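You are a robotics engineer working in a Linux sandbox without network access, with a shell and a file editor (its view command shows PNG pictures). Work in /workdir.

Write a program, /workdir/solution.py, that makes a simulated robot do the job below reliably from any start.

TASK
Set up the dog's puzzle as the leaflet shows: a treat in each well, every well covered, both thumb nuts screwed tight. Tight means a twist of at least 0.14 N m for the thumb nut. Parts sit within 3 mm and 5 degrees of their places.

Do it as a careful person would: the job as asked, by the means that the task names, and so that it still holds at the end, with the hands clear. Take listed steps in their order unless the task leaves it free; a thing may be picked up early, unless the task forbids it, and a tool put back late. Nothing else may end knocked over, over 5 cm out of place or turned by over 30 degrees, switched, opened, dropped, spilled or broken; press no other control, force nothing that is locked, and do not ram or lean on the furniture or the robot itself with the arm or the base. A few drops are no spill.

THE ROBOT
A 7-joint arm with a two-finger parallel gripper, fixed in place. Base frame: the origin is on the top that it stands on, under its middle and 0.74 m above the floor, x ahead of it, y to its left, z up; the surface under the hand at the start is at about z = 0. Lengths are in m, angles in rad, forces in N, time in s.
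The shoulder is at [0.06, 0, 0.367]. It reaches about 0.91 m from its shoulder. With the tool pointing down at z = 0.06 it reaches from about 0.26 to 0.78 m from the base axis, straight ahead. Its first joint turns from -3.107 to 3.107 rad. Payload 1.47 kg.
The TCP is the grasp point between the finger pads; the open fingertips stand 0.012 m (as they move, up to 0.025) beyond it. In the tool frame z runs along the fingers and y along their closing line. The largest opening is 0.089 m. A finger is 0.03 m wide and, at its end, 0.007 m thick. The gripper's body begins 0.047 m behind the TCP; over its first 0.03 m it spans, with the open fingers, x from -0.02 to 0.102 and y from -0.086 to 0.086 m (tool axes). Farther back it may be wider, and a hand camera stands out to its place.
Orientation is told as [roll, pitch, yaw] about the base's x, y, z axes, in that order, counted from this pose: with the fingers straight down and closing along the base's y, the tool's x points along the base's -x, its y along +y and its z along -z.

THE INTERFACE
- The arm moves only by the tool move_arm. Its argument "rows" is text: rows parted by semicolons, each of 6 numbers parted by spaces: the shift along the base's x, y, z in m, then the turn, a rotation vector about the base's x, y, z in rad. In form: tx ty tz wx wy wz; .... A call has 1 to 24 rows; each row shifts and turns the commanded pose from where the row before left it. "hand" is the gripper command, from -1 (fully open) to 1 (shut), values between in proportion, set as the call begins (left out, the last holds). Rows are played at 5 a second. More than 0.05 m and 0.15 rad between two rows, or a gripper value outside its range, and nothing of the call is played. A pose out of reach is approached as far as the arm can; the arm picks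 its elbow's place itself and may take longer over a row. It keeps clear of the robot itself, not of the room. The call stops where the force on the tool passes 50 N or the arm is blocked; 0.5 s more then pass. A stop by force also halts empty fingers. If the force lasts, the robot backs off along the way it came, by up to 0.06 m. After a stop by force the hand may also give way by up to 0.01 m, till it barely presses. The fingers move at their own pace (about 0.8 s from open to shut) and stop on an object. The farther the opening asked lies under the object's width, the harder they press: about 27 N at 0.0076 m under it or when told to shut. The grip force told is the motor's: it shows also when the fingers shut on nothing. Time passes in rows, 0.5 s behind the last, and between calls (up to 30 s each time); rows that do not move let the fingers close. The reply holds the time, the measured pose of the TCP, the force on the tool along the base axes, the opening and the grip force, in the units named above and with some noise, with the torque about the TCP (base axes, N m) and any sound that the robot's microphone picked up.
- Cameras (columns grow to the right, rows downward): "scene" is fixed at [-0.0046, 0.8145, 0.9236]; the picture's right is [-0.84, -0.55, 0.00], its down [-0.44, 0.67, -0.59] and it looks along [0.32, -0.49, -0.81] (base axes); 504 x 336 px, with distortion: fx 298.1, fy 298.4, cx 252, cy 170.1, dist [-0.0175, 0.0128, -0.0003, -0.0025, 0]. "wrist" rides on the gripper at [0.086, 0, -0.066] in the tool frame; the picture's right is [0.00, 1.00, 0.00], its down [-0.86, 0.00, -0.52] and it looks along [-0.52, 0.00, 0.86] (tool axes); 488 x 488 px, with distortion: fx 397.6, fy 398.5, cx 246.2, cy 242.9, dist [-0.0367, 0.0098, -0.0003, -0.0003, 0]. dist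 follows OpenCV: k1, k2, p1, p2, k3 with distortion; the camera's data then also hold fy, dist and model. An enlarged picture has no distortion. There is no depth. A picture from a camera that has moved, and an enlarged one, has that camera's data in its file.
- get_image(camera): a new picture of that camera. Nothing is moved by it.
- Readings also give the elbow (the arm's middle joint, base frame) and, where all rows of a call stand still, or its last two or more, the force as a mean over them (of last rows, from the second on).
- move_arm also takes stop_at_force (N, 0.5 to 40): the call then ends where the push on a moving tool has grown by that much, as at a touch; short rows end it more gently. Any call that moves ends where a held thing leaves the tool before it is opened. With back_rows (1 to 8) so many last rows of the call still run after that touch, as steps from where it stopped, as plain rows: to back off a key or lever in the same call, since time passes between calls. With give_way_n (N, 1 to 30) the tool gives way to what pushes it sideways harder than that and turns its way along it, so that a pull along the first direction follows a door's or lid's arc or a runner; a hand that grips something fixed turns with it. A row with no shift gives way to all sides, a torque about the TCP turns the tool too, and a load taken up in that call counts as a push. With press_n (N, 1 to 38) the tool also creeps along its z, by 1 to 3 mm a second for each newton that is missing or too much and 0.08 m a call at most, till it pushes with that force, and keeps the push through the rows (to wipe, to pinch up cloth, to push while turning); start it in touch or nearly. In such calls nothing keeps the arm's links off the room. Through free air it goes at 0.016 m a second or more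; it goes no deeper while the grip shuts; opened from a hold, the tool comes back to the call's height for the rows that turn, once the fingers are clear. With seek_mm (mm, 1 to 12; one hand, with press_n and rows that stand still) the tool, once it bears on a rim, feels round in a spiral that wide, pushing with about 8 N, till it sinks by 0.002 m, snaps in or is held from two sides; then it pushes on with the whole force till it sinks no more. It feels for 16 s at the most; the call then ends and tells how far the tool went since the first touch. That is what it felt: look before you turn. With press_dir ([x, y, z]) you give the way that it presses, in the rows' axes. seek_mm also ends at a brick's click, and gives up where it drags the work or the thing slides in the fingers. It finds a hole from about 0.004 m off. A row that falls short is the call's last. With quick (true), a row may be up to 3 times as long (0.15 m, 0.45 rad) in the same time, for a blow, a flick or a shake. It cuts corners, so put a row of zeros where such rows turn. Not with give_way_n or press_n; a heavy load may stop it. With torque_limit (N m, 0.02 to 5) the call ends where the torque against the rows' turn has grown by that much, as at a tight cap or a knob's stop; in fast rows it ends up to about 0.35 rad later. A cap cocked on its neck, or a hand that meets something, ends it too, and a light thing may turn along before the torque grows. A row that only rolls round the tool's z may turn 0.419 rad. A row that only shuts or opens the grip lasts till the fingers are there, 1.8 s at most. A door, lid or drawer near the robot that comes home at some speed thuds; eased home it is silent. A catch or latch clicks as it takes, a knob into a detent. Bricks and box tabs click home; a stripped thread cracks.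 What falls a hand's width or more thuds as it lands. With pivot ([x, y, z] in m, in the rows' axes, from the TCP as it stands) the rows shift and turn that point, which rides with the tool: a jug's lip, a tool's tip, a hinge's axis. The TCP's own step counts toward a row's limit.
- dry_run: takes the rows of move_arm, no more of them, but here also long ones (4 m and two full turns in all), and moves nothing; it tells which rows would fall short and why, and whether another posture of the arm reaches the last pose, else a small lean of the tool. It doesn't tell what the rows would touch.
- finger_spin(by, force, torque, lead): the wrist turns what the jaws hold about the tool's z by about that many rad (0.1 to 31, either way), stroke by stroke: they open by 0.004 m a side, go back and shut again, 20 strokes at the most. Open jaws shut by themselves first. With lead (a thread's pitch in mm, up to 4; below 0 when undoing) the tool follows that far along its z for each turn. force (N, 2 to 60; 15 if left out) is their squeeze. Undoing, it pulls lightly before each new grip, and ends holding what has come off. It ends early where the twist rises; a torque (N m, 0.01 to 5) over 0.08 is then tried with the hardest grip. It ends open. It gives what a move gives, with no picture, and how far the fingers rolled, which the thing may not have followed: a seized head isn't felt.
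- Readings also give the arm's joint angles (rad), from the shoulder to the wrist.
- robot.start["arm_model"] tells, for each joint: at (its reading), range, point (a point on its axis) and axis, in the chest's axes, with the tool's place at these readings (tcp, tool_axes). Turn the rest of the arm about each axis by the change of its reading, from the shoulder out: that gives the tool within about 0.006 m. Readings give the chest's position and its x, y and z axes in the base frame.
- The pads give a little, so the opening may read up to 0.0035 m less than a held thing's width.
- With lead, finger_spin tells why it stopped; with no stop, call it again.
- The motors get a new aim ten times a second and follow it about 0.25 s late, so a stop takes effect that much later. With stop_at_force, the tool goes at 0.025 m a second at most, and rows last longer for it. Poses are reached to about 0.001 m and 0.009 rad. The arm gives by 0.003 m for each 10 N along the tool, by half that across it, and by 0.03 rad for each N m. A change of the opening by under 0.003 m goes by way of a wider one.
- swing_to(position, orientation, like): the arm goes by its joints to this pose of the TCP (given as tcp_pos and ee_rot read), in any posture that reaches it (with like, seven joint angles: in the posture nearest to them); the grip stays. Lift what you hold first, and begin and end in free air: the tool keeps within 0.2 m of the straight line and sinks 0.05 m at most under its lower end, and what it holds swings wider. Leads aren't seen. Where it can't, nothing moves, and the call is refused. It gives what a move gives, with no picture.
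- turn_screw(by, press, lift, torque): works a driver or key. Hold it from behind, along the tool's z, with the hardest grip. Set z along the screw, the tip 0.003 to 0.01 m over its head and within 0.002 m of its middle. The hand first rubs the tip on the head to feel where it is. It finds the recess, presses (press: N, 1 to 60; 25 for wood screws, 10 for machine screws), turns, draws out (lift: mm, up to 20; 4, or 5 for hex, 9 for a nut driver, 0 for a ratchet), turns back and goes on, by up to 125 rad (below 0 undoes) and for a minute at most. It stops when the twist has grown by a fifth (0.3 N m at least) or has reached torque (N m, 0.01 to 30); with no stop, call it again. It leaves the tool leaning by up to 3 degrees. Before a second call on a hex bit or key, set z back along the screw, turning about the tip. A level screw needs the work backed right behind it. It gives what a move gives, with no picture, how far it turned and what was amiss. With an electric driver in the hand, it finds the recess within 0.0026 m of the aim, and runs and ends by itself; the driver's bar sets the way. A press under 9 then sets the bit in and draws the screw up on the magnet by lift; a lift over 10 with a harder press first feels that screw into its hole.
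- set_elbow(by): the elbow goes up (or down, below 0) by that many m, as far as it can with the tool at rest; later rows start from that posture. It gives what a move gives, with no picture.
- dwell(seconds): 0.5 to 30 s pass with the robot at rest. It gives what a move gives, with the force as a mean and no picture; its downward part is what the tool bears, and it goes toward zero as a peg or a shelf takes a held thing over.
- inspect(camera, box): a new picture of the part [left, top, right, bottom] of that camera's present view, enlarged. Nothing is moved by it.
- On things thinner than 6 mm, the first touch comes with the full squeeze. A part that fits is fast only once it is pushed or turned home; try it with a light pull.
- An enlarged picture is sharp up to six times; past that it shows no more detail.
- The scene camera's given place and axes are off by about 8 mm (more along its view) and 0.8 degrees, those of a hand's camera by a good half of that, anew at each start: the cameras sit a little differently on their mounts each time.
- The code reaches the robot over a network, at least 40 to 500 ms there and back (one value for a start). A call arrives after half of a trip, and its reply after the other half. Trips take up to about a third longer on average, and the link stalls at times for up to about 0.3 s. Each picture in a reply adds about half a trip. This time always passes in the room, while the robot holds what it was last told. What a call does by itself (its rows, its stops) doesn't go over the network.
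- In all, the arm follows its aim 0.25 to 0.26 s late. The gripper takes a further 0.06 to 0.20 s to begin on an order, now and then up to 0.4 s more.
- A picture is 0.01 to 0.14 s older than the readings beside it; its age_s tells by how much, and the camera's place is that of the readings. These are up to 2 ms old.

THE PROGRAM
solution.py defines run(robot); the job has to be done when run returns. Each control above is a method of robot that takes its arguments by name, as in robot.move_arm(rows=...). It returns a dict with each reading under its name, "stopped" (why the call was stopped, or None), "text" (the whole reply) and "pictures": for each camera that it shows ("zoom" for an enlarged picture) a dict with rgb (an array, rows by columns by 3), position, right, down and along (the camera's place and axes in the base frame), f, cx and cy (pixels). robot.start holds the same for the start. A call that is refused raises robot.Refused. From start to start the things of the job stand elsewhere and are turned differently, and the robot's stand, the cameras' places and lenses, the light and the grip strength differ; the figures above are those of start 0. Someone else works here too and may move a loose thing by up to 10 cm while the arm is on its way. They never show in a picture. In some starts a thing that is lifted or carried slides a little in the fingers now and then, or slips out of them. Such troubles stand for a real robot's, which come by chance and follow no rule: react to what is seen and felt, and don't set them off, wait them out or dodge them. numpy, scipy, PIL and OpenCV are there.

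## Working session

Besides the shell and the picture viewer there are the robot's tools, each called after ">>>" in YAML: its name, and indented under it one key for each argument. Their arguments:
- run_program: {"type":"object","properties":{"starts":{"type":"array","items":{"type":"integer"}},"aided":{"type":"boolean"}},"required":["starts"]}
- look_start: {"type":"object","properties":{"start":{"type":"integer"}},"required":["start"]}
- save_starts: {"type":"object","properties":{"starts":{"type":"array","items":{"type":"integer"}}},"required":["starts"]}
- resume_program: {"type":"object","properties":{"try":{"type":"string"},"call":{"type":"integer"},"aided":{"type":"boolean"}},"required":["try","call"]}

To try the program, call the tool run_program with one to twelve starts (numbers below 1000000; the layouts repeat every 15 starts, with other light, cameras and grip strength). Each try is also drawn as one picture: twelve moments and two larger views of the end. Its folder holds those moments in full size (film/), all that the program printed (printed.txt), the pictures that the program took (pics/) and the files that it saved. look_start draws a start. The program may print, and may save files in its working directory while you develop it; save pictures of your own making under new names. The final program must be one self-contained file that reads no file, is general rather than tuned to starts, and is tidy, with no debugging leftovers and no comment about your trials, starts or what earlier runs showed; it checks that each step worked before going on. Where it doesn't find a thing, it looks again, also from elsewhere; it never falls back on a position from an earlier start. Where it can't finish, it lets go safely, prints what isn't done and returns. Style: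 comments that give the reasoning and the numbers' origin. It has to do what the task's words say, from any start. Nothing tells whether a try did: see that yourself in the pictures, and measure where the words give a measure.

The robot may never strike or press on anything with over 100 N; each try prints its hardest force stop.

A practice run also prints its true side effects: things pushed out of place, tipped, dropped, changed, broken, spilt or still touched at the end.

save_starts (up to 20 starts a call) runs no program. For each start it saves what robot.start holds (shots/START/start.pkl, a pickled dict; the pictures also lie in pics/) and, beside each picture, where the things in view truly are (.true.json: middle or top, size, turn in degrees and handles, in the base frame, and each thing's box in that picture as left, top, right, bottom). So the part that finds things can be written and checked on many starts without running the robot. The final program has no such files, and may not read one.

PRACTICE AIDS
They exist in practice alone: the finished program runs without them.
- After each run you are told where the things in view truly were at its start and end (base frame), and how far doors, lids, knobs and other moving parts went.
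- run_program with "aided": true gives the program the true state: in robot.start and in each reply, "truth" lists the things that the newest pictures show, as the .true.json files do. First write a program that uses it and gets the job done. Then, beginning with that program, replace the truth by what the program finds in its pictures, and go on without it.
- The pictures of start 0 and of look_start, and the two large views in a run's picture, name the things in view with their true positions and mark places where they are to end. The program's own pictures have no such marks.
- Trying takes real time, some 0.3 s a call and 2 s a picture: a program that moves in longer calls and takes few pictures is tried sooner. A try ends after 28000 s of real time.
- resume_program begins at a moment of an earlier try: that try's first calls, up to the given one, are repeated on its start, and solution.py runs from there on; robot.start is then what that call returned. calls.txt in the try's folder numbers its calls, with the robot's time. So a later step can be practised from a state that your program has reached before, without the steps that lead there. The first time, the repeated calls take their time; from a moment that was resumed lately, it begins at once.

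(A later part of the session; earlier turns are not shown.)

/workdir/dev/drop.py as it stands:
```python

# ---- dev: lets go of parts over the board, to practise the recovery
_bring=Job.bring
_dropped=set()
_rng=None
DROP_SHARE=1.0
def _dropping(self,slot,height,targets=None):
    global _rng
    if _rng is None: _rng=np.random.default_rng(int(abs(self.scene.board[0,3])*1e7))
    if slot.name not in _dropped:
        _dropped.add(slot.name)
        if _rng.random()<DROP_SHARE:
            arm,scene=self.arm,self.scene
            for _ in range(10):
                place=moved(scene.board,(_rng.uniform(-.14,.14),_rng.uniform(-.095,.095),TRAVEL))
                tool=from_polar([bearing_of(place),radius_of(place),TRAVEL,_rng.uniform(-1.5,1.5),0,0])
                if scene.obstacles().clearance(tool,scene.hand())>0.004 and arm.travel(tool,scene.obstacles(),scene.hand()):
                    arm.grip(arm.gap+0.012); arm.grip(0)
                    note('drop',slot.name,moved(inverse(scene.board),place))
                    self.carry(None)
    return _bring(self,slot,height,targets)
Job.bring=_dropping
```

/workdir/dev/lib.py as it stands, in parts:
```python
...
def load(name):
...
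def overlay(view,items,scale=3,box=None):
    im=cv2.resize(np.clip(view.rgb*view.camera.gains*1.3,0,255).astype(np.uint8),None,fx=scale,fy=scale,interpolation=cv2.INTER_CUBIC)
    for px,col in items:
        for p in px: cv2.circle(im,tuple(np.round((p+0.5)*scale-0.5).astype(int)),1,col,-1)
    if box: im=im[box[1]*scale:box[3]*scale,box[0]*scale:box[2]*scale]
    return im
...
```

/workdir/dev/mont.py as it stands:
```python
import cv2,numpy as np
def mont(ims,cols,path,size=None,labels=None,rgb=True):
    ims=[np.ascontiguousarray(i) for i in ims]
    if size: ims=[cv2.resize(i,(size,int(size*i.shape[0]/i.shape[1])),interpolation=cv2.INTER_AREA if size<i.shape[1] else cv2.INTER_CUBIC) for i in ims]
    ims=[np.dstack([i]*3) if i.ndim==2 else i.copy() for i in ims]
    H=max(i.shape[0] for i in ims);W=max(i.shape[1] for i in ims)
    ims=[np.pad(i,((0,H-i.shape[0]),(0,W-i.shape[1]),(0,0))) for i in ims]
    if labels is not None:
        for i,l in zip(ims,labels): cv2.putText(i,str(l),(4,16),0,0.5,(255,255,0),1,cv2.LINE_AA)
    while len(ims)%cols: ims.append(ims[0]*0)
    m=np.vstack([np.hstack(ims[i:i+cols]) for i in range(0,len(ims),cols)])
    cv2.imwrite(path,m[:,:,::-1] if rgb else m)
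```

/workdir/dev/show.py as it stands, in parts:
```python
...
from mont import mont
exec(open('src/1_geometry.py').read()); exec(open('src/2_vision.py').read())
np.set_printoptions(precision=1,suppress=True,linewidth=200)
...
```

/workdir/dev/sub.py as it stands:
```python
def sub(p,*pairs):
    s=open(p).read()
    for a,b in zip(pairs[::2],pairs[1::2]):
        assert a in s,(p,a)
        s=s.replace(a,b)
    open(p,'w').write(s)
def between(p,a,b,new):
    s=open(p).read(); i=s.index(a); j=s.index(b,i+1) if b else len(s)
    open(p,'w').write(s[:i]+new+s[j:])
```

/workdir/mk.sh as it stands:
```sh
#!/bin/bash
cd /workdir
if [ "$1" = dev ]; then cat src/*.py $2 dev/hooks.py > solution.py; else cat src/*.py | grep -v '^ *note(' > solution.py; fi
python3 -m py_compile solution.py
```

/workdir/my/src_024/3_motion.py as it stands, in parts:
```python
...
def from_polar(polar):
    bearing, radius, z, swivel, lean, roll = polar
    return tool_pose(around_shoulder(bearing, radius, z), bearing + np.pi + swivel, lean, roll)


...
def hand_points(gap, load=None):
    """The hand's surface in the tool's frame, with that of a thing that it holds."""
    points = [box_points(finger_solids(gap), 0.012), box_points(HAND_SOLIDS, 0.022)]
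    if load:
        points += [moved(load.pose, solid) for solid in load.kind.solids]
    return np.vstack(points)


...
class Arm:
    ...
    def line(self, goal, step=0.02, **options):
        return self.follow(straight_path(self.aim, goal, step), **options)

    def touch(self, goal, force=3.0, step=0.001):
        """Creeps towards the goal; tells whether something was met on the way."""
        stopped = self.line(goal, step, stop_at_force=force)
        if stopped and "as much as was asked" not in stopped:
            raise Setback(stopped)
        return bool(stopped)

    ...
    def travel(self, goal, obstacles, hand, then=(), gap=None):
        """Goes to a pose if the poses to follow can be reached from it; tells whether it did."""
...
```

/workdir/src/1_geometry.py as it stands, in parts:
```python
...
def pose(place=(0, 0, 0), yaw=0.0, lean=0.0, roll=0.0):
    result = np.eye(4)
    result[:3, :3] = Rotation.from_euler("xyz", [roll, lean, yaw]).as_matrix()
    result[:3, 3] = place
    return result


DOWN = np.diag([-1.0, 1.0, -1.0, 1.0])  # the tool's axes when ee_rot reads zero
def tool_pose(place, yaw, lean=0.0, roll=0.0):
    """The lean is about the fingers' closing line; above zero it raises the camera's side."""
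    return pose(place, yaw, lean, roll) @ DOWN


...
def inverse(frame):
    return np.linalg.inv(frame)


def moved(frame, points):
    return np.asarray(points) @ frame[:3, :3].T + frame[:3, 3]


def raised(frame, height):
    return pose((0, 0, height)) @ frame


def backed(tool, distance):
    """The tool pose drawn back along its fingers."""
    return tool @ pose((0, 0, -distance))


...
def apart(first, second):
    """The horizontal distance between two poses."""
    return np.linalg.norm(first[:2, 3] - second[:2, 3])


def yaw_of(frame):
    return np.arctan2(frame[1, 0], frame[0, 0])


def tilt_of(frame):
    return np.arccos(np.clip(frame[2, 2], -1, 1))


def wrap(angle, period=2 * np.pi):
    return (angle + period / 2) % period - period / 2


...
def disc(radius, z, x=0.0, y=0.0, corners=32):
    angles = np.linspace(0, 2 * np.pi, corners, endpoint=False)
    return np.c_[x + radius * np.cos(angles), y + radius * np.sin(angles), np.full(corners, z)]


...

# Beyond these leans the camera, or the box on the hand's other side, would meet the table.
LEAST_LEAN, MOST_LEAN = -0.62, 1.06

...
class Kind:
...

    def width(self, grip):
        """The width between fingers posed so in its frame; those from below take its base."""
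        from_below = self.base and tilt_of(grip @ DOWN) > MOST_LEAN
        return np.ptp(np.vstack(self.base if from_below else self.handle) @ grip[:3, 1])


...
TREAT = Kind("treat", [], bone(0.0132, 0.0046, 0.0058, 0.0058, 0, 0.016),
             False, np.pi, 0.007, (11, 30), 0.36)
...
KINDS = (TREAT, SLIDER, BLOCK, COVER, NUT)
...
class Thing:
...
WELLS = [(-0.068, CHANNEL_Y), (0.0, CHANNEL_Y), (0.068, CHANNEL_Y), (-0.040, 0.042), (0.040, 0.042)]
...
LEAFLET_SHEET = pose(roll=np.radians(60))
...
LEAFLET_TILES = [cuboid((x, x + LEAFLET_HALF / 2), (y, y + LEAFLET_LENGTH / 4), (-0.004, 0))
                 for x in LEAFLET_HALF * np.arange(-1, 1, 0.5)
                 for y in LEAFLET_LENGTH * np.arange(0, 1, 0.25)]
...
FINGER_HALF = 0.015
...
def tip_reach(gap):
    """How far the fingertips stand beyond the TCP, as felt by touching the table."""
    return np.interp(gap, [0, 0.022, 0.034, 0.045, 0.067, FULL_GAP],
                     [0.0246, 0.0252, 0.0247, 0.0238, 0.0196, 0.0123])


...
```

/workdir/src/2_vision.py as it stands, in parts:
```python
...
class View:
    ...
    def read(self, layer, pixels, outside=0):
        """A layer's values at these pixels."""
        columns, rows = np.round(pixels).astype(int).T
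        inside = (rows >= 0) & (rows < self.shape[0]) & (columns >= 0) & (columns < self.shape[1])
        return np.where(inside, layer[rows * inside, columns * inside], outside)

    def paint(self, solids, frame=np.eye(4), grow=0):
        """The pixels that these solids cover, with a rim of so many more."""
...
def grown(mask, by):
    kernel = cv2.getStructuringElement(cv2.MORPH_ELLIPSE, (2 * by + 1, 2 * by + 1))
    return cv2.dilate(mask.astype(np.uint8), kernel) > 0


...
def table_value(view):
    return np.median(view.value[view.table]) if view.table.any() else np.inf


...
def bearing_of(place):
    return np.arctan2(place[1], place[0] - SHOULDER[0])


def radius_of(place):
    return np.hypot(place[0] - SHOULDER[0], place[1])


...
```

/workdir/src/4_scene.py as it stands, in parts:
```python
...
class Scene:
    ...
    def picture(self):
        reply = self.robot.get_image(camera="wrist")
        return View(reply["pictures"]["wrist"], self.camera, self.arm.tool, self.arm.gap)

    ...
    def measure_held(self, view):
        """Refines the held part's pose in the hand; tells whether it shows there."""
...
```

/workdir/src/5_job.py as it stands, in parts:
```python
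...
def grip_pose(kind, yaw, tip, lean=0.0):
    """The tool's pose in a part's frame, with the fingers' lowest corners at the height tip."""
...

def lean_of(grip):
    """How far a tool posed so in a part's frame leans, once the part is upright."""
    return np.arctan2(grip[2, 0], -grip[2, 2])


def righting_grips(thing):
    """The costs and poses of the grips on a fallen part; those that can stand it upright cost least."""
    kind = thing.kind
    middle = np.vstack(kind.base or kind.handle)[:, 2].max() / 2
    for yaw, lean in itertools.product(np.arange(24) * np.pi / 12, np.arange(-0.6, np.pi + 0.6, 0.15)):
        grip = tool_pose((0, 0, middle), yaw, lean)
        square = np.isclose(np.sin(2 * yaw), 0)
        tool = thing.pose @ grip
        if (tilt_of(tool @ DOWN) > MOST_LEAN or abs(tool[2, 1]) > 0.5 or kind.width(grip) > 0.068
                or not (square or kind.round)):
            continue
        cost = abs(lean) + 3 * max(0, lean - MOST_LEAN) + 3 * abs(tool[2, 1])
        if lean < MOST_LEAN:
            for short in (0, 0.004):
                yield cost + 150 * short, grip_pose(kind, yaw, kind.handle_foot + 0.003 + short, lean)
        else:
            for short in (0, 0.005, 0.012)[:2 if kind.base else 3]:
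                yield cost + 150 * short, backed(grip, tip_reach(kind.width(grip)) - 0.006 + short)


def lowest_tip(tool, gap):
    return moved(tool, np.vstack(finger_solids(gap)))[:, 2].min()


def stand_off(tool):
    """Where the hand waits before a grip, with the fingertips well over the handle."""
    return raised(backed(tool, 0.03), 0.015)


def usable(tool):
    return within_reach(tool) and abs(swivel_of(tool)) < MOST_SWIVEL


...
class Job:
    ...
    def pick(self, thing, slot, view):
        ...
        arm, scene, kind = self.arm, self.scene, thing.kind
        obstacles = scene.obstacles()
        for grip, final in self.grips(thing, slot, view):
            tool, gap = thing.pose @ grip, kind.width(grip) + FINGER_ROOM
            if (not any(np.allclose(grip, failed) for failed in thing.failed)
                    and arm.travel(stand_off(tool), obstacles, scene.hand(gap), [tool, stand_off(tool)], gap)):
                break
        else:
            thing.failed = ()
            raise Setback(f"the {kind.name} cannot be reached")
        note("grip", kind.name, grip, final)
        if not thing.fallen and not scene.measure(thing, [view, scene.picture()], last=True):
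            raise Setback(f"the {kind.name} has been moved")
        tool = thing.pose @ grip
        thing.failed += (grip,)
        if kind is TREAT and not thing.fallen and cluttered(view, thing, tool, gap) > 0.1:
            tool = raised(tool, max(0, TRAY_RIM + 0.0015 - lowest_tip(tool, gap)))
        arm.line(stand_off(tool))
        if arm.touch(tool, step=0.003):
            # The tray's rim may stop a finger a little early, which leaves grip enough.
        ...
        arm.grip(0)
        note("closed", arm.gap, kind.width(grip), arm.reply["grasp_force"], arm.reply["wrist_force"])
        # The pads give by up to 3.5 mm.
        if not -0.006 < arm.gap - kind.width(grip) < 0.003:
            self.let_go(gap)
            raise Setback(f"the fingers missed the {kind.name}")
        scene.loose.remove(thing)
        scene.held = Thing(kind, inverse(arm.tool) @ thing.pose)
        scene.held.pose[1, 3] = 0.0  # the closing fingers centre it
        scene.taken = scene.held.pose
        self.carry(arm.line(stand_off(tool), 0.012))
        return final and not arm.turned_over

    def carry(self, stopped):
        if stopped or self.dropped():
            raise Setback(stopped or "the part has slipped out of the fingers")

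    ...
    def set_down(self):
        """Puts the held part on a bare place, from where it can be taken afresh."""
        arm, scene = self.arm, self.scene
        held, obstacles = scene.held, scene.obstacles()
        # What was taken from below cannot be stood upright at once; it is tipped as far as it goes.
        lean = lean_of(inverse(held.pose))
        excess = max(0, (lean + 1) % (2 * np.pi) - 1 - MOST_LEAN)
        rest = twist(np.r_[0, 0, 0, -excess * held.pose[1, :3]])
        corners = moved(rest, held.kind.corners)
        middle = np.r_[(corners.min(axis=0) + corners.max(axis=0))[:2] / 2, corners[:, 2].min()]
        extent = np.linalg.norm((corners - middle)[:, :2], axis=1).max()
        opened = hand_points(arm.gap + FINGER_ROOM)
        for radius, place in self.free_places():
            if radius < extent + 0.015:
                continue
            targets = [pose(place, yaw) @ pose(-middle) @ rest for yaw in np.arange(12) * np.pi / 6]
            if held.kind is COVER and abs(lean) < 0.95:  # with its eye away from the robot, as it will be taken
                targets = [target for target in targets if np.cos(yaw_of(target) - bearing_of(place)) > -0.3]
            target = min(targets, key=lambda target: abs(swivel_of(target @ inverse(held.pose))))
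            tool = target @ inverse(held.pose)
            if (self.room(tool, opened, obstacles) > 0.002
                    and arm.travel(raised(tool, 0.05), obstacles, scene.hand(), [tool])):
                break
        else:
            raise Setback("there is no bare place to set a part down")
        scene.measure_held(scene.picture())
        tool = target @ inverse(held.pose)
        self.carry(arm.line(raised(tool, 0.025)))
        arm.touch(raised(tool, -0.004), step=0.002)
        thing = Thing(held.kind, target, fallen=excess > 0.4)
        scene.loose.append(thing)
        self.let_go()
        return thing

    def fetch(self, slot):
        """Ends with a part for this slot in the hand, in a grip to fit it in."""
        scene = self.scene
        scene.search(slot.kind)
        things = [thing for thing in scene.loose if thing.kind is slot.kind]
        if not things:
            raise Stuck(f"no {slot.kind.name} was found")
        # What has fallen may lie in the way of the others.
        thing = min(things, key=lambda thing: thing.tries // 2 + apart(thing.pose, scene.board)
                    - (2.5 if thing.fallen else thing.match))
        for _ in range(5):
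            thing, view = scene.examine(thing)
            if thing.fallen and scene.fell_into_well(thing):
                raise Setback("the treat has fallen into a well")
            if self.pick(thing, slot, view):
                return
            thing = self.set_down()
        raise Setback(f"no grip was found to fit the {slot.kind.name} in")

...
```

View /workdir/my/show.png

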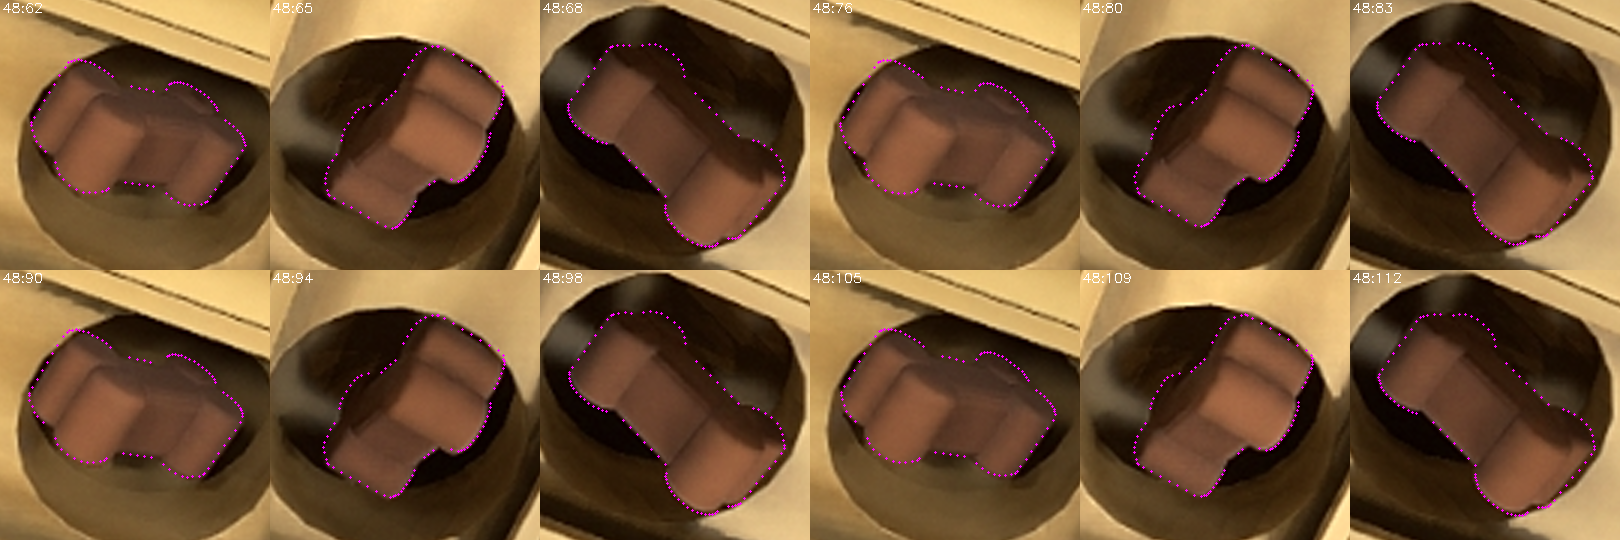

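```bash
cd /workdir && python3 - <<'E'
exec(open('dev/sub.py').read())
between('src/5_job.py',"def lean_of","def lowest_tip",'''def righting_grips(thing):
    """The costs and poses of the grips on a fallen part; those that can stand it upright cost least."""
    kind = thing.kind
    middle = (0, 0, np.vstack(kind.base or kind.handle)[:, 2].max() / 2)
    closings = [pose(middle, yaw) for yaw in np.linspace(0, 2 * np.pi, 24 if kind.round else 4, endpoint=False)]
    if kind is TREAT:  # it can also be taken by its flat faces
        closings += [pose(middle, roll=side * np.pi / 2) for side in (-1, 1)]
    for closing, lean in itertools.product(closings, np.arange(-0.6, 2 * np.pi - 0.7, 0.15)):
        grip = closing @ tool_pose((0, 0, 0), 0, lean)
        tool, faces = thing.pose @ grip, abs(grip[2, 1]) > 0.5
        if tilt_of(tool @ DOWN) > MOST_LEAN or abs(tool[2, 1]) > 0.5 or kind.width(grip) > 0.068:
            continue
        cost = 3 * abs(tool[2, 1]) + (4 + tilt_of(tool @ DOWN) if faces else abs(lean) + 3 * max(0, lean - MOST_LEAN))
        # A shallower grip leaves more room under the fingertips.
        for short in (0, 0.004, 0.009, 0.014)[:2 if kind.base else 4]:
            if lean < MOST_LEAN and not faces:
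                tip = kind.handle_foot + 0.003 + short
                choice = grip_pose(kind, yaw_of(closing), tip, lean)
            else:
                choice = backed(grip, tip_reach(kind.width(grip)) - 0.006 + short)
            if bite(kind, choice) > 0.004:
                yield cost + 150 * short, choice


def bite(kind, grip):
    """How far the widest places of a part reach in between the pads, on the worse side."""
    corners = moved(inverse(grip), kind.taken_by(grip))
    depths = np.minimum(tip_reach(kind.width(grip)) - corners[:, 2], FINGER_HALF + 0.004 - np.abs(corners[:, 0]))
    return min(depths[across > across.max() - 0.0007].max() for across in (corners[:, 1], -corners[:, 1]))


''')
sub('src/1_geometry.py','''    def width(self, grip):
        """The width between fingers posed so in its frame; those from below take its base."""
        from_below = self.base and tilt_of(grip @ DOWN) > MOST_LEAN
        return np.ptp(np.vstack(self.base if from_below else self.handle) @ grip[:3, 1])
''','''    def taken_by(self, grip):
        """The corners of what a tool posed so in its frame closes on: from below, that is its base."""
        return np.vstack(self.base if self.base and tilt_of(grip @ DOWN) > MOST_LEAN else self.handle)

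    def width(self, grip):
        return np.ptp(self.taken_by(grip) @ grip[:3, 1])
''',"LEAST_LEAN, MOST_LEAN = -0.62, 1.06","MOST_LEAN = 1.06",
"# Beyond these leans the camera, or the box on the hand's other side, would meet the table.","# Beyond this lean the box on the hand's lower side would come too near the table.")
between('src/5_job.py',"        # What was taken from below","        opened =",'''        # What was taken from below cannot be stood upright at once; it is tipped as far as it goes.
        up = held.pose[:3, 2]
        lean = min(wrap(np.arctan2(up[0], -up[2]) - 2) + 2, MOST_LEAN) if abs(up[1]) < 0.7 else 0.0
        rest = tool_pose((0, 0, 0), 0, lean) @ held.pose
        corners = moved(rest, held.kind.corners)
        middle = np.r_[(corners.min(axis=0) + corners.max(axis=0))[:2] / 2, corners[:, 2].min()]
        extent = np.linalg.norm((corners - middle)[:, :2], axis=1).max()
''')
sub('src/5_job.py',
"""        scene.measure_held(scene.picture())
        tool = target @ inverse(held.pose)
        self.carry(arm.line(raised(tool, 0.025)))
        arm.touch(raised(tool, -0.004), step=0.002)
        thing = Thing(held.kind, target, fallen=excess > 0.4)
""","""        scene.measure_held(scene.picture())
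        tool = raised(tool, -moved(tool @ held.pose, held.kind.corners)[:, 2].min())
        self.carry(arm.line(raised(tool, 0.025)))
        arm.touch(raised(tool, -0.004), step=0.002)
        lying = tool @ held.pose
        thing = Thing(held.kind, pose((*lying[:2, 3], 0), yaw_of(lying)))
        if tilt_of(lying) > 0.4:  # from less than that, each part falls back on its foot
            thing.pose, thing.fallen = lying, True
""",
"""        scene.held.pose[1, 3] = 0.0  # the""","""        scene.held.pose[1, 3] = inverse(grip)[1, 3]  # the""",
"""            thing.failed = ()
            raise""","""            thing.failed = ()
            if thing.fallen:
                self.nudge(thing)
            raise""",
"""    def carry(self, stopped):""",'''    def nudge(self, thing):
        """Lightly presses on a fallen part's highest place and draws that along, so that it lies otherwise."""
        arm, scene = self.arm, self.scene
        corners = moved(thing.pose, thing.kind.corners)
        top = corners[corners[:, 2] > corners[:, 2].max() - 0.002].mean(axis=0)
        wells = moved(scene.board, [(x, y, 0) for x, y in WELLS])
        way = (min(wells, key=lambda well: np.linalg.norm(well - top)) - top)[:2]
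        if thing.tries > 3 or np.linalg.norm(way) > 0.04:  # else it is drawn towards the well's middle
            way = disc(1, 0, corners=5)[2 * thing.tries % 5, :2]
        way = np.r_[0.015 * way / np.linalg.norm(way), -0.006]
        obstacles, hand = scene.obstacles(), hand_points(0)
        for swivel in (0, 0.8, -0.8, 1.6, -1.6):
            tool = from_polar([bearing_of(top), radius_of(top), top[2] + tip_reach(0) - 0.006, swivel, 0, 0])
            if arm.travel(stand_off(tool), obstacles, hand, [tool], 0.0):
                arm.touch(tool, 2.0, 0.002)
                arm.touch(pose(way) @ arm.aim, 3.0, 0.002)
                arm.line(stand_off(arm.aim))
                arm.grip(0.04)
                return

    def carry(self, stopped):''',
"""        thing = min(things, key=lambda thing: thing.tries // 2 + apart(thing.pose, scene.board)
                    - (2.5 if thing.fallen else thing.match))""",
"""        thing = min(things, key=lambda thing: (
            not thing.fallen, thing.tries // 2 + apart(thing.pose, scene.board) - thing.match))""")
E
./mk.sh dev dev/drop.py; python3 - <<'E'
exec(open('dev/lib.py').read())
import time
for k in KINDS:
    for tilt in (0,0.5,1.57,2.4,3.14):
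        t=Thing(k,pose((.4,0,0.02),0.3,tilt)@pose(yaw=0.2),fallen=True)
        g=sorted(righting_grips(t),key=lambda x:x[0])
        print(k.name[:5],tilt,len(g),[float(round(np.arctan2(x[1][2,0],-x[1][2,2]),2)) for x in g[:3]],end=' | ')
    print()
for k in KINDS: print(k.name,[round(1000*bite(k,grip_pose(k,0,k.tip,l))) for l in (0,.3,.6,.9)],[round(1000*bite(k,grip_pose(k,0,max(k.handle_foot+.003,k.tip-l/100),l))) for l in (0,.3,.6,.9)])
E
```

```text
treat 0 128 [0.0, 0.0, 0.0] | treat 0.5 123 [0.0, 0.0, -0.15] | treat 1.57 211 [-0.6, 0.6, 0.75] | treat 2.4 102 [1.5, 1.65, 1.5] | treat 3.14 200 [2.1, 2.1, 2.1] | 
slide 0 720 [0.0, 0.0, 0.0] | slide 0.5 588 [0.0, 0.0, -0.15] | slide 1.57 94 [0.6, -0.6, 0.75] | slide 2.4 22 [1.5, 1.65, 1.5] | slide 3.14 24 [2.1, 2.1, 2.1] | 
bone  0 104 [0.0, 0.0, -0.15] | bone  0.5 94 [-0.3, -0.3, 0.3] | bone  1.57 42 [-0.6, 0.6, 0.75] | bone  2.4 20 [1.5, 1.65, 1.5] | bone  3.14 20 [2.1, 2.1, 2.1] | 
swing 0 720 [0.0, 0.0, 0.0] | swing 0.5 588 [0.0, 0.0, -0.15] | swing 1.57 104 [0.6, -0.6, 0.75] | swing 2.4 56 [1.5, 1.65, 1.5] | swing 3.14 60 [2.1, 2.1, 2.1] | 
thumb 0 504 [0.0, 0.0, 0.0] | thumb 0.5 480 [0.0, 0.0, -0.15] | thumb 1.57 222 [0.6, -0.6, 0.75] | thumb 2.4 434 [1.35, 1.35, 1.5] | thumb 3.14 1000 [2.1, 2.1, 2.1] | 
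treat [7, 4, 3, 5] [7, 5, 5, 8]
slider [10, 8, 7, 5] [10, 11, 11, 8]
bone block [3, 6, 3, 8] [3, 5, 4, 9]
swing cover [14, 11, 10, 8] [14, 12, 11, 8]
thumb nut [10, 8, 7, 6] [10, 8, 7, 6]
```

```bash
cd /workdir && sed -i 's/FINGER_HALF + 0.004 - np.abs/FINGER_HALF + 0.006 - np.abs/' src/5_job.py && ./mk.sh dev dev/drop.py
```

```text
(no output)
```

>>> run_program:
  starts: [48,45,43,39]
  aided: true

```text
start 48: the program ran to its end; ended at 195 s after 77 calls; force stops 0; side effects: none; picture: runs/027_start48/film.png
truly, at the start (base frame, m): puzzle board middle [0.443, -0.147, 0.025], turned -46.0 degrees; bone treat middle [0.381, 0.237, 0.008], turned 162.0 degrees; bone treat middle [0.228, 0.047, 0.012], turned -50.0 degrees; bone treat middle [0.197, -0.139, 0.008], turned 139.0 degrees; bone treat middle [0.334, 0.055, 0.012], turned 23.0 degrees; bone treat middle [0.279, -0.191, 0.008], turned -173.0 degrees; puzzle slider middle [0.32, -0.313, 0.014], turned 86.0 degrees; swing cover middle [0.577, -0.409, 0.015], turned -115.0 degrees; puzzle slider middle [0.726, -0.17, 0.014], turned 17.0 degrees; swing cover middle [0.707, -0.298, 0.015], turned 155.0 degrees; bone block middle [0.492, 0.018, 0.016], turned -65.0 degrees; thumb nut middle [0.444, 0.114, 0.008], turned 124.0 degrees; thumb nut middle [0.193, 0.212, 0.008], turned -171.0 degrees; dog puzzle leaflet middle [0.618, 0.123, 0.133], turned -45.0 degrees; treat tray middle [0.251, 0.039, 0.005], turned -45.0 degrees
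truly, at the end (base frame, m): puzzle board middle [0.443, -0.147, 0.025], turned -46.0 degrees; bone treat middle [0.228, 0.047, 0.012], turned -50.0 degrees; bone treat middle [0.197, -0.139, 0.008], turned 139.0 degrees; bone treat middle [0.423, -0.063, 0.043], turned 2.0 degrees; bone treat middle [0.279, -0.191, 0.008], turned -173.0 degrees; puzzle slider middle [0.32, -0.313, 0.014], turned 86.0 degrees; swing cover middle [0.577, -0.409, 0.015], turned -115.0 degrees; puzzle slider middle [0.726, -0.17, 0.014], turned 17.0 degrees; swing cover middle [0.707, -0.298, 0.015], turned 155.0 degrees; bone block middle [0.492, 0.018, 0.016], turned -65.0 degrees; thumb nut middle [0.444, 0.114, 0.008], turned 124.0 degrees; thumb nut middle [0.193, 0.212, 0.008], turned -171.0 degrees; treat tray middle [0.251, 0.039, 0.005], turned -45.0 degrees; dog puzzle leaflet middle [0.618, 0.123, 0.133], turned -45.0 degrees
73 setback there is no bare place to set a part down
73 setback there is no bare place to set a part down
73 setback there is no bare place to set a part down
73 setback there is no bare place to set a part down
73 setback there is no bare place to set a part down
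73 setback there is no bare place to set a part down
73 setback there is no bare place to set a part down
Stopped: there is no bare place to set a part down. Not done: treat in the front left well, treat in the front middle well, treat in the front right well, treat in the back left well, treat in the back right well, left slider, right slider, bone block, left swing cover, right swing cover, left thumb nut, right thumb nut
73 setback there is no bare place to set a part down
73 setback there is no bare place to set a part down
73 setback there is no bare place to set a part down
73 setback there is no bare place to set a part down
73 setback there is no bare place to set a part down
73 setback there is no bare place to set a part down
73 setback there is no bare place to set a part down
73 setback there is no bare place to set a part down

start 45: the program ran to its end; ended at 786 s after 379 calls; force stops 2, the hardest at 61 N; side effects: dog puzzle leaflet is still touched; picture: runs/027_start45/film.png
truly, at the start (base frame, m): puzzle board middle [0.301, 0.297, 0.025], turned -89.0 degrees; bone treat middle [0.224, 0.683, 0.008], turned 106.0 degrees; bone treat middle [0.155, 0.23, 0.008], turned 106.0 degrees; bone treat middle [0.222, 0.552, 0.012], turned 90.0 degrees; bone treat middle [0.158, 0.383, 0.008], turned -61.0 degrees; bone treat middle [0.144, 0.493, 0.008], turned 103.0 degrees; puzzle slider middle [0.449, -0.118, 0.014], turned 28.0 degrees; swing cover middle [0.179, -0.131, 0.015], turned 22.0 degrees; puzzle slider middle [0.212, 0.048, 0.014], turned 122.0 degrees; swing cover middle [0.411, 0.042, 0.015], turned 57.0 degrees; bone block middle [0.463, 0.222, 0.016], turned -95.0 degrees; thumb nut middle [0.418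, 0.679, 0.008], turned -134.0 degrees; thumb nut middle [0.477, 0.461, 0.008], turned -92.0 degrees; treat tray middle [0.313, 0.533, 0.005], turned -90.0 degrees
truly, at the end (base frame, m): puzzle board middle [0.3, 0.297, 0.025], turned -89.0 degrees; bone treat middle [0.343, 0.338, 0.017], turned 93.0 degrees; bone treat middle [0.256, 0.366, 0.017], turned 92.0 degrees; bone treat middle [0.265, 0.294, 0.033], turned -117.0 degrees; bone treat middle [0.259, 0.228, 0.017], turned 91.0 degrees; puzzle slider middle [0.449, -0.118, 0.014], turned 28.0 degrees; swing cover middle [0.179, -0.131, 0.015], turned 22.0 degrees; puzzle slider middle [0.212, 0.048, 0.014], turned 122.0 degrees; swing cover middle [0.411, 0.042, 0.015], turned 57.0 degrees; bone block middle [0.463, 0.222, 0.016], turned -95.0 degrees; thumb nut middle [0.418, 0.679, 0.008], turned -134.0 degrees; thumb nut middle [0.477, 0.461, 0.008], turned -92.0 degrees; dog puzzle leaflet middle [0.67, 0.348, 0.145], turned -90.0 degrees
75 setback the fingers met something over the treat
94 setback the fingers met something over the treat
153 setback the arm fell short
271 setback the treat was not found where it fell
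362 setback the treat was not found where it had been
365 setback the treat was not found where it had been
368 setback the treat was not found where it had been
370 setback the arm fell short
372 setback stopped in row 4: the force on the tool passed its limit at 61 N (the readings are from after the stop); the commanded pose is now the measured one
374 setback the arm fell short
376 setback the arm fell short
378 setback stopped in row 4: the force on the tool passed its limit at 50 N (the readings are from after the stop); the commanded pose is now the measured one
Stopped: stopped in row 4: the force on the tool passed its limit at 50 N (the readings are from after the stop); the commanded pose is now the measured one. Not done: treat in the back right well, left slider, right slider, bone block, left swing cover, right swing cover, left thumb nut, right thumb nut

start 43: the program ran to its end; ended at 498 s after 259 calls; force stops 0; side effects: none; picture: runs/027_start43/film.png
truly, at the start (base frame, m): puzzle board middle [0.35, 0.25, 0.025], turned 0.0 degrees; bone treat middle [0.398, 0.079, 0.008], turned 42.0 degrees; bone treat middle [0.27, 0.04, 0.008], turned 172.0 degrees; bone treat middle [0.052, 0.308, 0.012], turned 43.0 degrees; bone treat middle [0.323, 0.375, 0.008], turned -141.0 degrees; bone treat middle [0.156, 0.391, 0.008], turned -131.0 degrees; puzzle slider middle [0.539, 0.074, 0.014], turned 148.0 degrees; swing cover middle [0.706, 0.206, 0.015], turned -46.0 degrees; puzzle slider middle [0.556, 0.221, 0.014], turned 21.0 degrees; swing cover middle [0.789, 0.381, 0.015], turned 23.0 degrees; bone block middle [0.591, 0.35, 0.016], turned 48.0 degrees; thumb nut middle [0.235, 0.387, 0.008], turned -44.0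 degrees; thumb nut middle [0.034, 0.467, 0.008], turned 43.0 degrees; treat tray middle [0.076, 0.281, 0.005], turned -13.0 degrees; dog puzzle leaflet middle [0.299, 0.55, 0.133], turned 4.0 degrees
truly, at the end (base frame, m): puzzle board middle [0.35, 0.25, 0.025], turned 0.0 degrees; bone treat middle [0.283, 0.206, 0.017], turned -2.0 degrees; bone treat middle [0.352, 0.207, 0.017], turned -179.0 degrees; bone treat middle [0.052, 0.308, 0.012], turned 43.0 degrees; bone treat middle [0.305, 0.288, 0.017], turned -89.0 degrees; bone treat middle [0.456, -0.039, 0.008], turned -90.0 degrees; puzzle slider middle [0.539, 0.074, 0.014], turned 148.0 degrees; swing cover middle [0.706, 0.206, 0.015], turned -46.0 degrees; puzzle slider middle [0.556, 0.221, 0.014], turned 21.0 degrees; swing cover middle [0.789, 0.381, 0.015], turned 23.0 degrees; bone block middle [0.591, 0.35, 0.016], turned 48.0 degrees; thumb nut middle [0.235, 0.387, 0.008], turned -44.0 degrees; thumb nut middle [0.034, 0.467, 0.008], turned 43.0 degrees
71 setback the treat has fallen into a well
246 setback the arm cannot rise
248 setback the arm cannot rise
250 setback the arm cannot rise
252 setback the arm cannot rise
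254 setback the arm cannot rise
256 setback the arm cannot rise
258 setback the arm cannot rise
Stopped: the arm cannot rise. Not done: treat in the front right well, treat in the back right well, left slider, right slider, bone block, left swing cover, right swing cover, left thumb nut, right thumb nut

start 39: the program ran to its end; ended at 2947 s after 1303 calls; force stops 0; side effects: none; picture: runs/027_start39/film.png
truly, at the start (base frame, m): puzzle board middle [0.305, -0.39, 0.025], turned -92.0 degrees; bone treat middle [0.155, -0.214, 0.008], turned 45.0 degrees; bone treat middle [0.446, -0.442, 0.008], turned -47.0 degrees; bone treat middle [0.281, -0.118, 0.012], turned 113.0 degrees; bone treat middle [0.481, -0.354, 0.008], turned 43.0 degrees; puzzle slider middle [0.455, -0.523, 0.014], turned 26.0 degrees; swing cover middle [0.45, -0.691, 0.015], turned -64.0 degrees; puzzle slider middle [0.125, -0.313, 0.014], turned -114.0 degrees; swing cover middle [0.325, -0.646, 0.015], turned -62.0 degrees; bone block middle [0.146, -0.74, 0.016], turned -56.0 degrees; thumb nut middle [0.31, -0.001, 0.008], turned -79.0 degrees; treat tray middle [0.305, -0.14, 0.005], turned -95.0 degrees
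truly, at the end (base frame, m): puzzle board middle [0.305, -0.39, 0.025], turned -93.0 degrees; puzzle slider middle [0.265, -0.325, 0.046], turned 88.0 degrees; swing cover middle [0.351, -0.327, 0.047], turned -91.0 degrees; puzzle slider middle [0.26, -0.454, 0.046], turned -92.0 degrees; swing cover middle [0.344, -0.457, 0.047], turned 88.0 degrees; bone block middle [0.263, -0.389, 0.048], turned 87.0 degrees; thumb nut middle [0.107, -0.406, 0.014], turned -175.0 degrees; treat tray middle [0.302, -0.139, 0.005], turned -95.0 degrees
473 setback the slider cannot be reached
704 setback the arm fell short
988 setback the left thumb nut is not where it was put
1069 setback the left thumb nut is not where it was put
1102 setback the arm fell short
1164 setback it found no way there; nothing moved
1298 setback there is no bare place to set a part down
1298 setback there is no bare place to set a part down
1298 setback there is no bare place to set a part down
1298 setback there is no bare place to set a part down
1298 setback there is no bare place to set a part down
1298 setback there is no bare place to set a part down
1298 setback there is no bare place to set a part down
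Stopped: there is no bare place to set a part down. Not done: right thumb nut
1298 setback there is no bare place to set a part down
1298 setback there is no bare place to set a part down
1298 setback there is no bare place to set a part down
1298 setback there is no bare place to set a part down
1298 setback there is no bare place to set a part down
1298 setback there is no bare place to set a part down
1298 setback there is no bare place to set a part down
1298 setback there is no bare place to set a part down
```

```bash
cd /workdir && python3 dev/falls.py 027 | cut -c1-130; python3 - <<'E'
exec(open('dev/lib.py').read())
L,cam,V=load('027_start45')
print([ (n[2][:2,3]*1000,np.degrees(yaw_of(n[2])),n[3]) for n in L['notes'] if n[1]=='leaflet'])
for e in L['log'][352:]:
    R=e['reply']
    if 'tcp_pos' in R and e['call']!='get_image': print(e['n'],e['call'],e['stack'][1:4],np.round(R['tcp_pos'],3).tolist(),np.round(R['ee_rot'],2).tolist(),np.round(R['joint angles'],1).tolist(),(R['stopped'] or '')[:40])
c=L['cases'][-1]; print([(t[1][:5],np.round(t[2][:3,3],3).tolist(),round(float(t[3]),2)) for t in c['loose'][1]])
E
```

```text
027_start39 68 treat score 0.88 4 inb [15.6 21.  40.1] tilt 0 | true 0 [ 0.2 -0.3  0.9]
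027_start39 134 treat score 0.92 4 inb [-100.1  -35.6   51.4] tilt 2 | true 0 [-0.4  0.4  1.2]
027_start39 196 treat score 0.92 4 inb [-60.8  15.6  41.8] tilt 90 | true 90 [ 0.3  0.1 -0.4]
027_start39 262 treat score 0.84 4 inb [ 28.5 -36.1  39.9] tilt 1 | true 0 [-0.2 -0.1  0.7]
027_start39 327 treat score 0.93 4 inb [-163.6  -85.6   13.6] tilt 18 | true 162 [-0.1 -0.3  0.4]
027_start39 393 slider score 0.98 4 inb [37.1 26.2 50.4] tilt 13 | true 13 [0.4 0.1 0.1]
027_start39 466 slider score 0.96 4 inb [ 81.9 -37.2  34.4] tilt 180 | true 0 [ -0.5  -0.4 -21.8]
027_start39 485 slider score 0.96 4 inb [ 80.4 -38.3  56.4] tilt 1 | true 0 [-0.5  0.2  0.1]
027_start39 572 bone block score 0.89 4 inb [-35.5  -2.8  59.7] tilt 0 | true 0 [0.  0.1 1.4]
027_start39 662 swing cover score 0.94 4 inb [   1.4 -155.3   -7.9] tilt 179 | true 0 [  0.3   0.2 -22.1]
027_start39 692 swing cover score 0.97 4 inb [-494.6  244.6   -7.3] tilt 178 | true 0 [ -0.1  -0.6 -21.5]
027_start39 814 swing cover score 0.95 4 inb [112.6   0.3  60.9] tilt 7 | true 8 [-0.2 -0.3  0.7]
027_start39 889 thumb nut score 0.94 4 inb [46.6  2.5 46.8] tilt 175 | true 10 [-0.9  0.1 -2.4]
027_start39 922 thumb nut score 0.95 4 inb [  44.2 -202.5   10.5] tilt 4 | true 180 [0.3 0.5 3.3]
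027_start39 1003 thumb nut score 0.96 4 inb [-155.4   74.7   11.1] tilt 1 | true 180 [ 0.1 -0.4  3.9]
027_start39 1084 thumb nut score 0.86 4 inb [-146.9   48.4    8.2] tilt 173 | true 180 [0.1 0.  1. ]
027_start39 1142 thumb nut score 0.94 4 inb [  74.9 -209.1   13.4] tilt 86 | true 86 [-0.1 -0.2  0.2]
027_start39 1259 thumb nut score 0.94 4 inb [-90.8 -32.9  45.6] tilt 170 | true 13 [-0.3  0.3 -2.6]
027_start39 1290 thumb nut score 0.93 4 inb [   8.  -198.5   14.2] tilt 86 | true 86 [0.3 0.1 1. ]
027_start43 71 treat score 0.74 4 inb [-44.4  38.4  16.8] tilt 3 | true 180 [0.6 0.1 0.3]
027_start43 150 treat score 0.94 4 inb [-113.9  -27.2   50.9] tilt 0 | true 0 [-0.4  0.4  0.5]
027_start43 226 treat score 0.90 4 inb [142.1  37.9   9.9] tilt 90 | true 90 [-0.9  0.  -0.5]
027_start45 69 treat score 0.86 4 inb [ 46.9 -50.   40.1] tilt 2 | true 0 [ 0.2  0.3 -0.3]
027_start45 88 treat score 0.87 4 inb [ 47.  -50.   40.1] tilt 2 | true 0 [ 0.2  0.2 -0.3]
027_start45 107 treat score 0.85 4 inb [ 46.8 -49.9  40.4] tilt 0 | true 0 [ 0.3  0.4 -0.1]
027_start45 206 treat score 0.93 4 inb [ 52.9 -72.3  51.3] tilt 1 | true 0 [-0.2 -0.3 -0.2]
027_start45 271 treat score 0.49 3 inb [ -1.1 -37.3  21.1] tilt 93 | true 0 [1.1 0.4 3.6]
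027_start45 325 treat score 0.94 4 inb [61.8 67.5 40.3] tilt 0 | true 0 [-0.1  0.2 -0.2]
027_start48 67 treat score 0.96 4 inb [-66.7  37.9  42. ] tilt 91 | true 90 [-0.2 -0.1  0.4]
[(array([ 734.7, -113.8]), np.float64(-90.41669657827704), np.float64(1.1014280363365456))]
353 move_arm ['line', 'touch', 'bring'] [0.341, 0.338, 0.079] [0.0, 0.0, -1.55] [0.5, 0.4, 0.3, 2.3, -0.3, 0.4, -0.5] 
355 move_arm ['line', 'touch', 'bring'] [0.341, 0.338, 0.079] [0.0, 0.0, -1.55] [0.5, 0.4, 0.3, 2.3, -0.3, 0.4, -0.5] 
356 move_arm ['line', 'touch', 'put_treat'] [0.342, 0.338, 0.059] [0.0, 0.0, -1.55] [0.6, 0.5, 0.3, 2.3, -0.4, 0.4, -0.4] 
357 move_arm ['let_go', 'put_treat', 'fill'] [0.342, 0.338, 0.059] [0.0, 0.01, -1.55] [0.6, 0.5, 0.3, 2.3, -0.4, 0.3, -0.4] 
358 move_arm ['line', 'let_go', 'put_treat'] [0.342, 0.337, 0.104] [0.0, 0.01, -1.55] [0.5, 0.4, 0.4, 2.4, -0.3, 0.5, -0.5] 
361 move_arm ['travel', 'look_at', 'examine'] [0.569, 0.25, 0.174] [0.0, 0.35, -1.96] [-0.0, 0.4, 0.5, 2.1, 0.2, 0.4, -1.0] 
364 move_arm ['travel', 'look_at', 'examine'] [0.569, 0.207, 0.173] [0.0, 0.34, -2.02] [-0.1, 0.4, 0.5, 2.1, 0.2, 0.4, -1.0] 
367 move_arm ['travel', 'look_at', 'examine'] [0.558, 0.277, 0.175] [-0.0, 0.35, -1.89] [-0.0, 0.5, 0.5, 2.1, 0.1, 0.4, -1.0] 
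370 move_arm ['travel', 'look_at', 'examine'] [0.65, 0.245, 0.181] [0.01, 0.35, -2.0] [0.0, 0.6, 0.4, 1.8, 0.1, 0.5, -0.9] 
372 move_arm ['travel', 'look_at', 'examine'] [0.649, 0.242, 0.184] [0.02, 0.37, -1.84] [-0.1, 0.6, 0.4, 1.7, 0.1, 0.6, -1.1] stopped in row 4: the force on the tool 
374 move_arm ['travel', 'look_at', 'examine'] [0.651, 0.205, 0.182] [0.01, 0.36, -1.88] [-0.1, 0.6, 0.4, 1.8, 0.1, 0.6, -1.1] 
376 move_arm ['travel', 'look_at', 'examine'] [0.648, 0.194, 0.18] [0.04, 0.35, -1.62] [-0.2, 0.7, 0.5, 1.7, 0.1, 0.7, -1.4] 
378 move_arm ['travel', 'look_at', 'examine'] [0.643, 0.199, 0.177] [0.03, 0.34, -1.6] [-0.2, 0.6, 0.5, 1.7, 0.0, 0.7, -1.4] stopped in row 4: the force on the tool 
379 move_arm ['line', 'withdraw', 'run'] [0.643, 0.198, 0.177] [0.02, 0.34, -1.6] [-0.2, 0.7, 0.5, 1.7, 0.0, 0.7, -1.4] 
[('thumb', [0.419, 0.679, 0.0], 0.93), ('treat', [0.572, 0.215, 0.004], 0.0), ('treat', [0.572, 0.258, 0.004], 0.0), ('treat', [0.661, 0.244, 0.0], 0.4), ('treat', [0.653, 0.204, 0.0], 0.37), ('slide', [0.211, 0.047, 0.0], 0.97), ('bone ', [0.463, 0.222, 0.0], 0.88), ('swing', [0.424, 0.064, 0.0], 0.9), ('thumb', [0.477, 0.46, 0.0], 0.89), ('treat', [0.56, 0.285, 0.0], 0.37), ('slide', [0.448, -0.118, 0.0], 0.97), ('swing', [0.203, -0.121, 0.0], 0.9)]
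```

View /workdir/runs/027_start45/film.png

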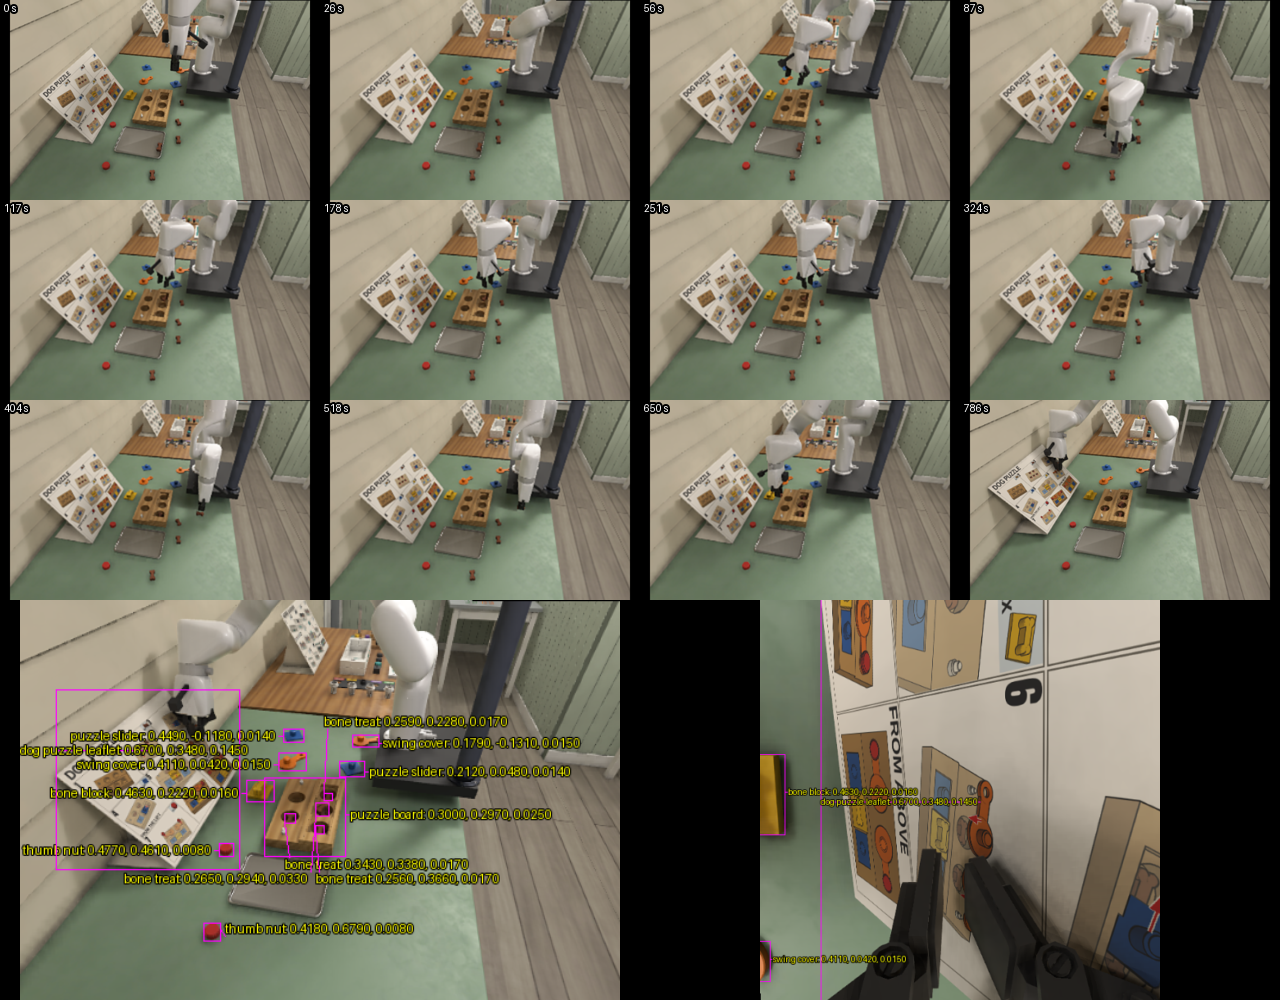

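```bash
cd /workdir && python3 - <<'E'
exec(open('dev/lib.py').read())
L,cam,V=load('027_start45')
lf=[n[2] for n in L['notes'] if n[1]=='leaflet'][0]
ims=[];ms=[]
for n in list(V)[:5]:
    view=V[n]
    paper=(view.saturation < 0.17) & ~view.table & (view.value > 0.85 * table_value(view))
    im=overlay(view,[],1)
    m=view.paint(LEAFLET_TILES,lf@LEAFLET_SHEET)
    im[m^grown(m,2)]=(255,0,255)
    ims.append(im); ms.append(np.dstack([paper,view.table,paper]).astype(np.uint8)*255)
mont(ims+ms,5,'my/show.png',300)
E
```

```text
(no output)
```

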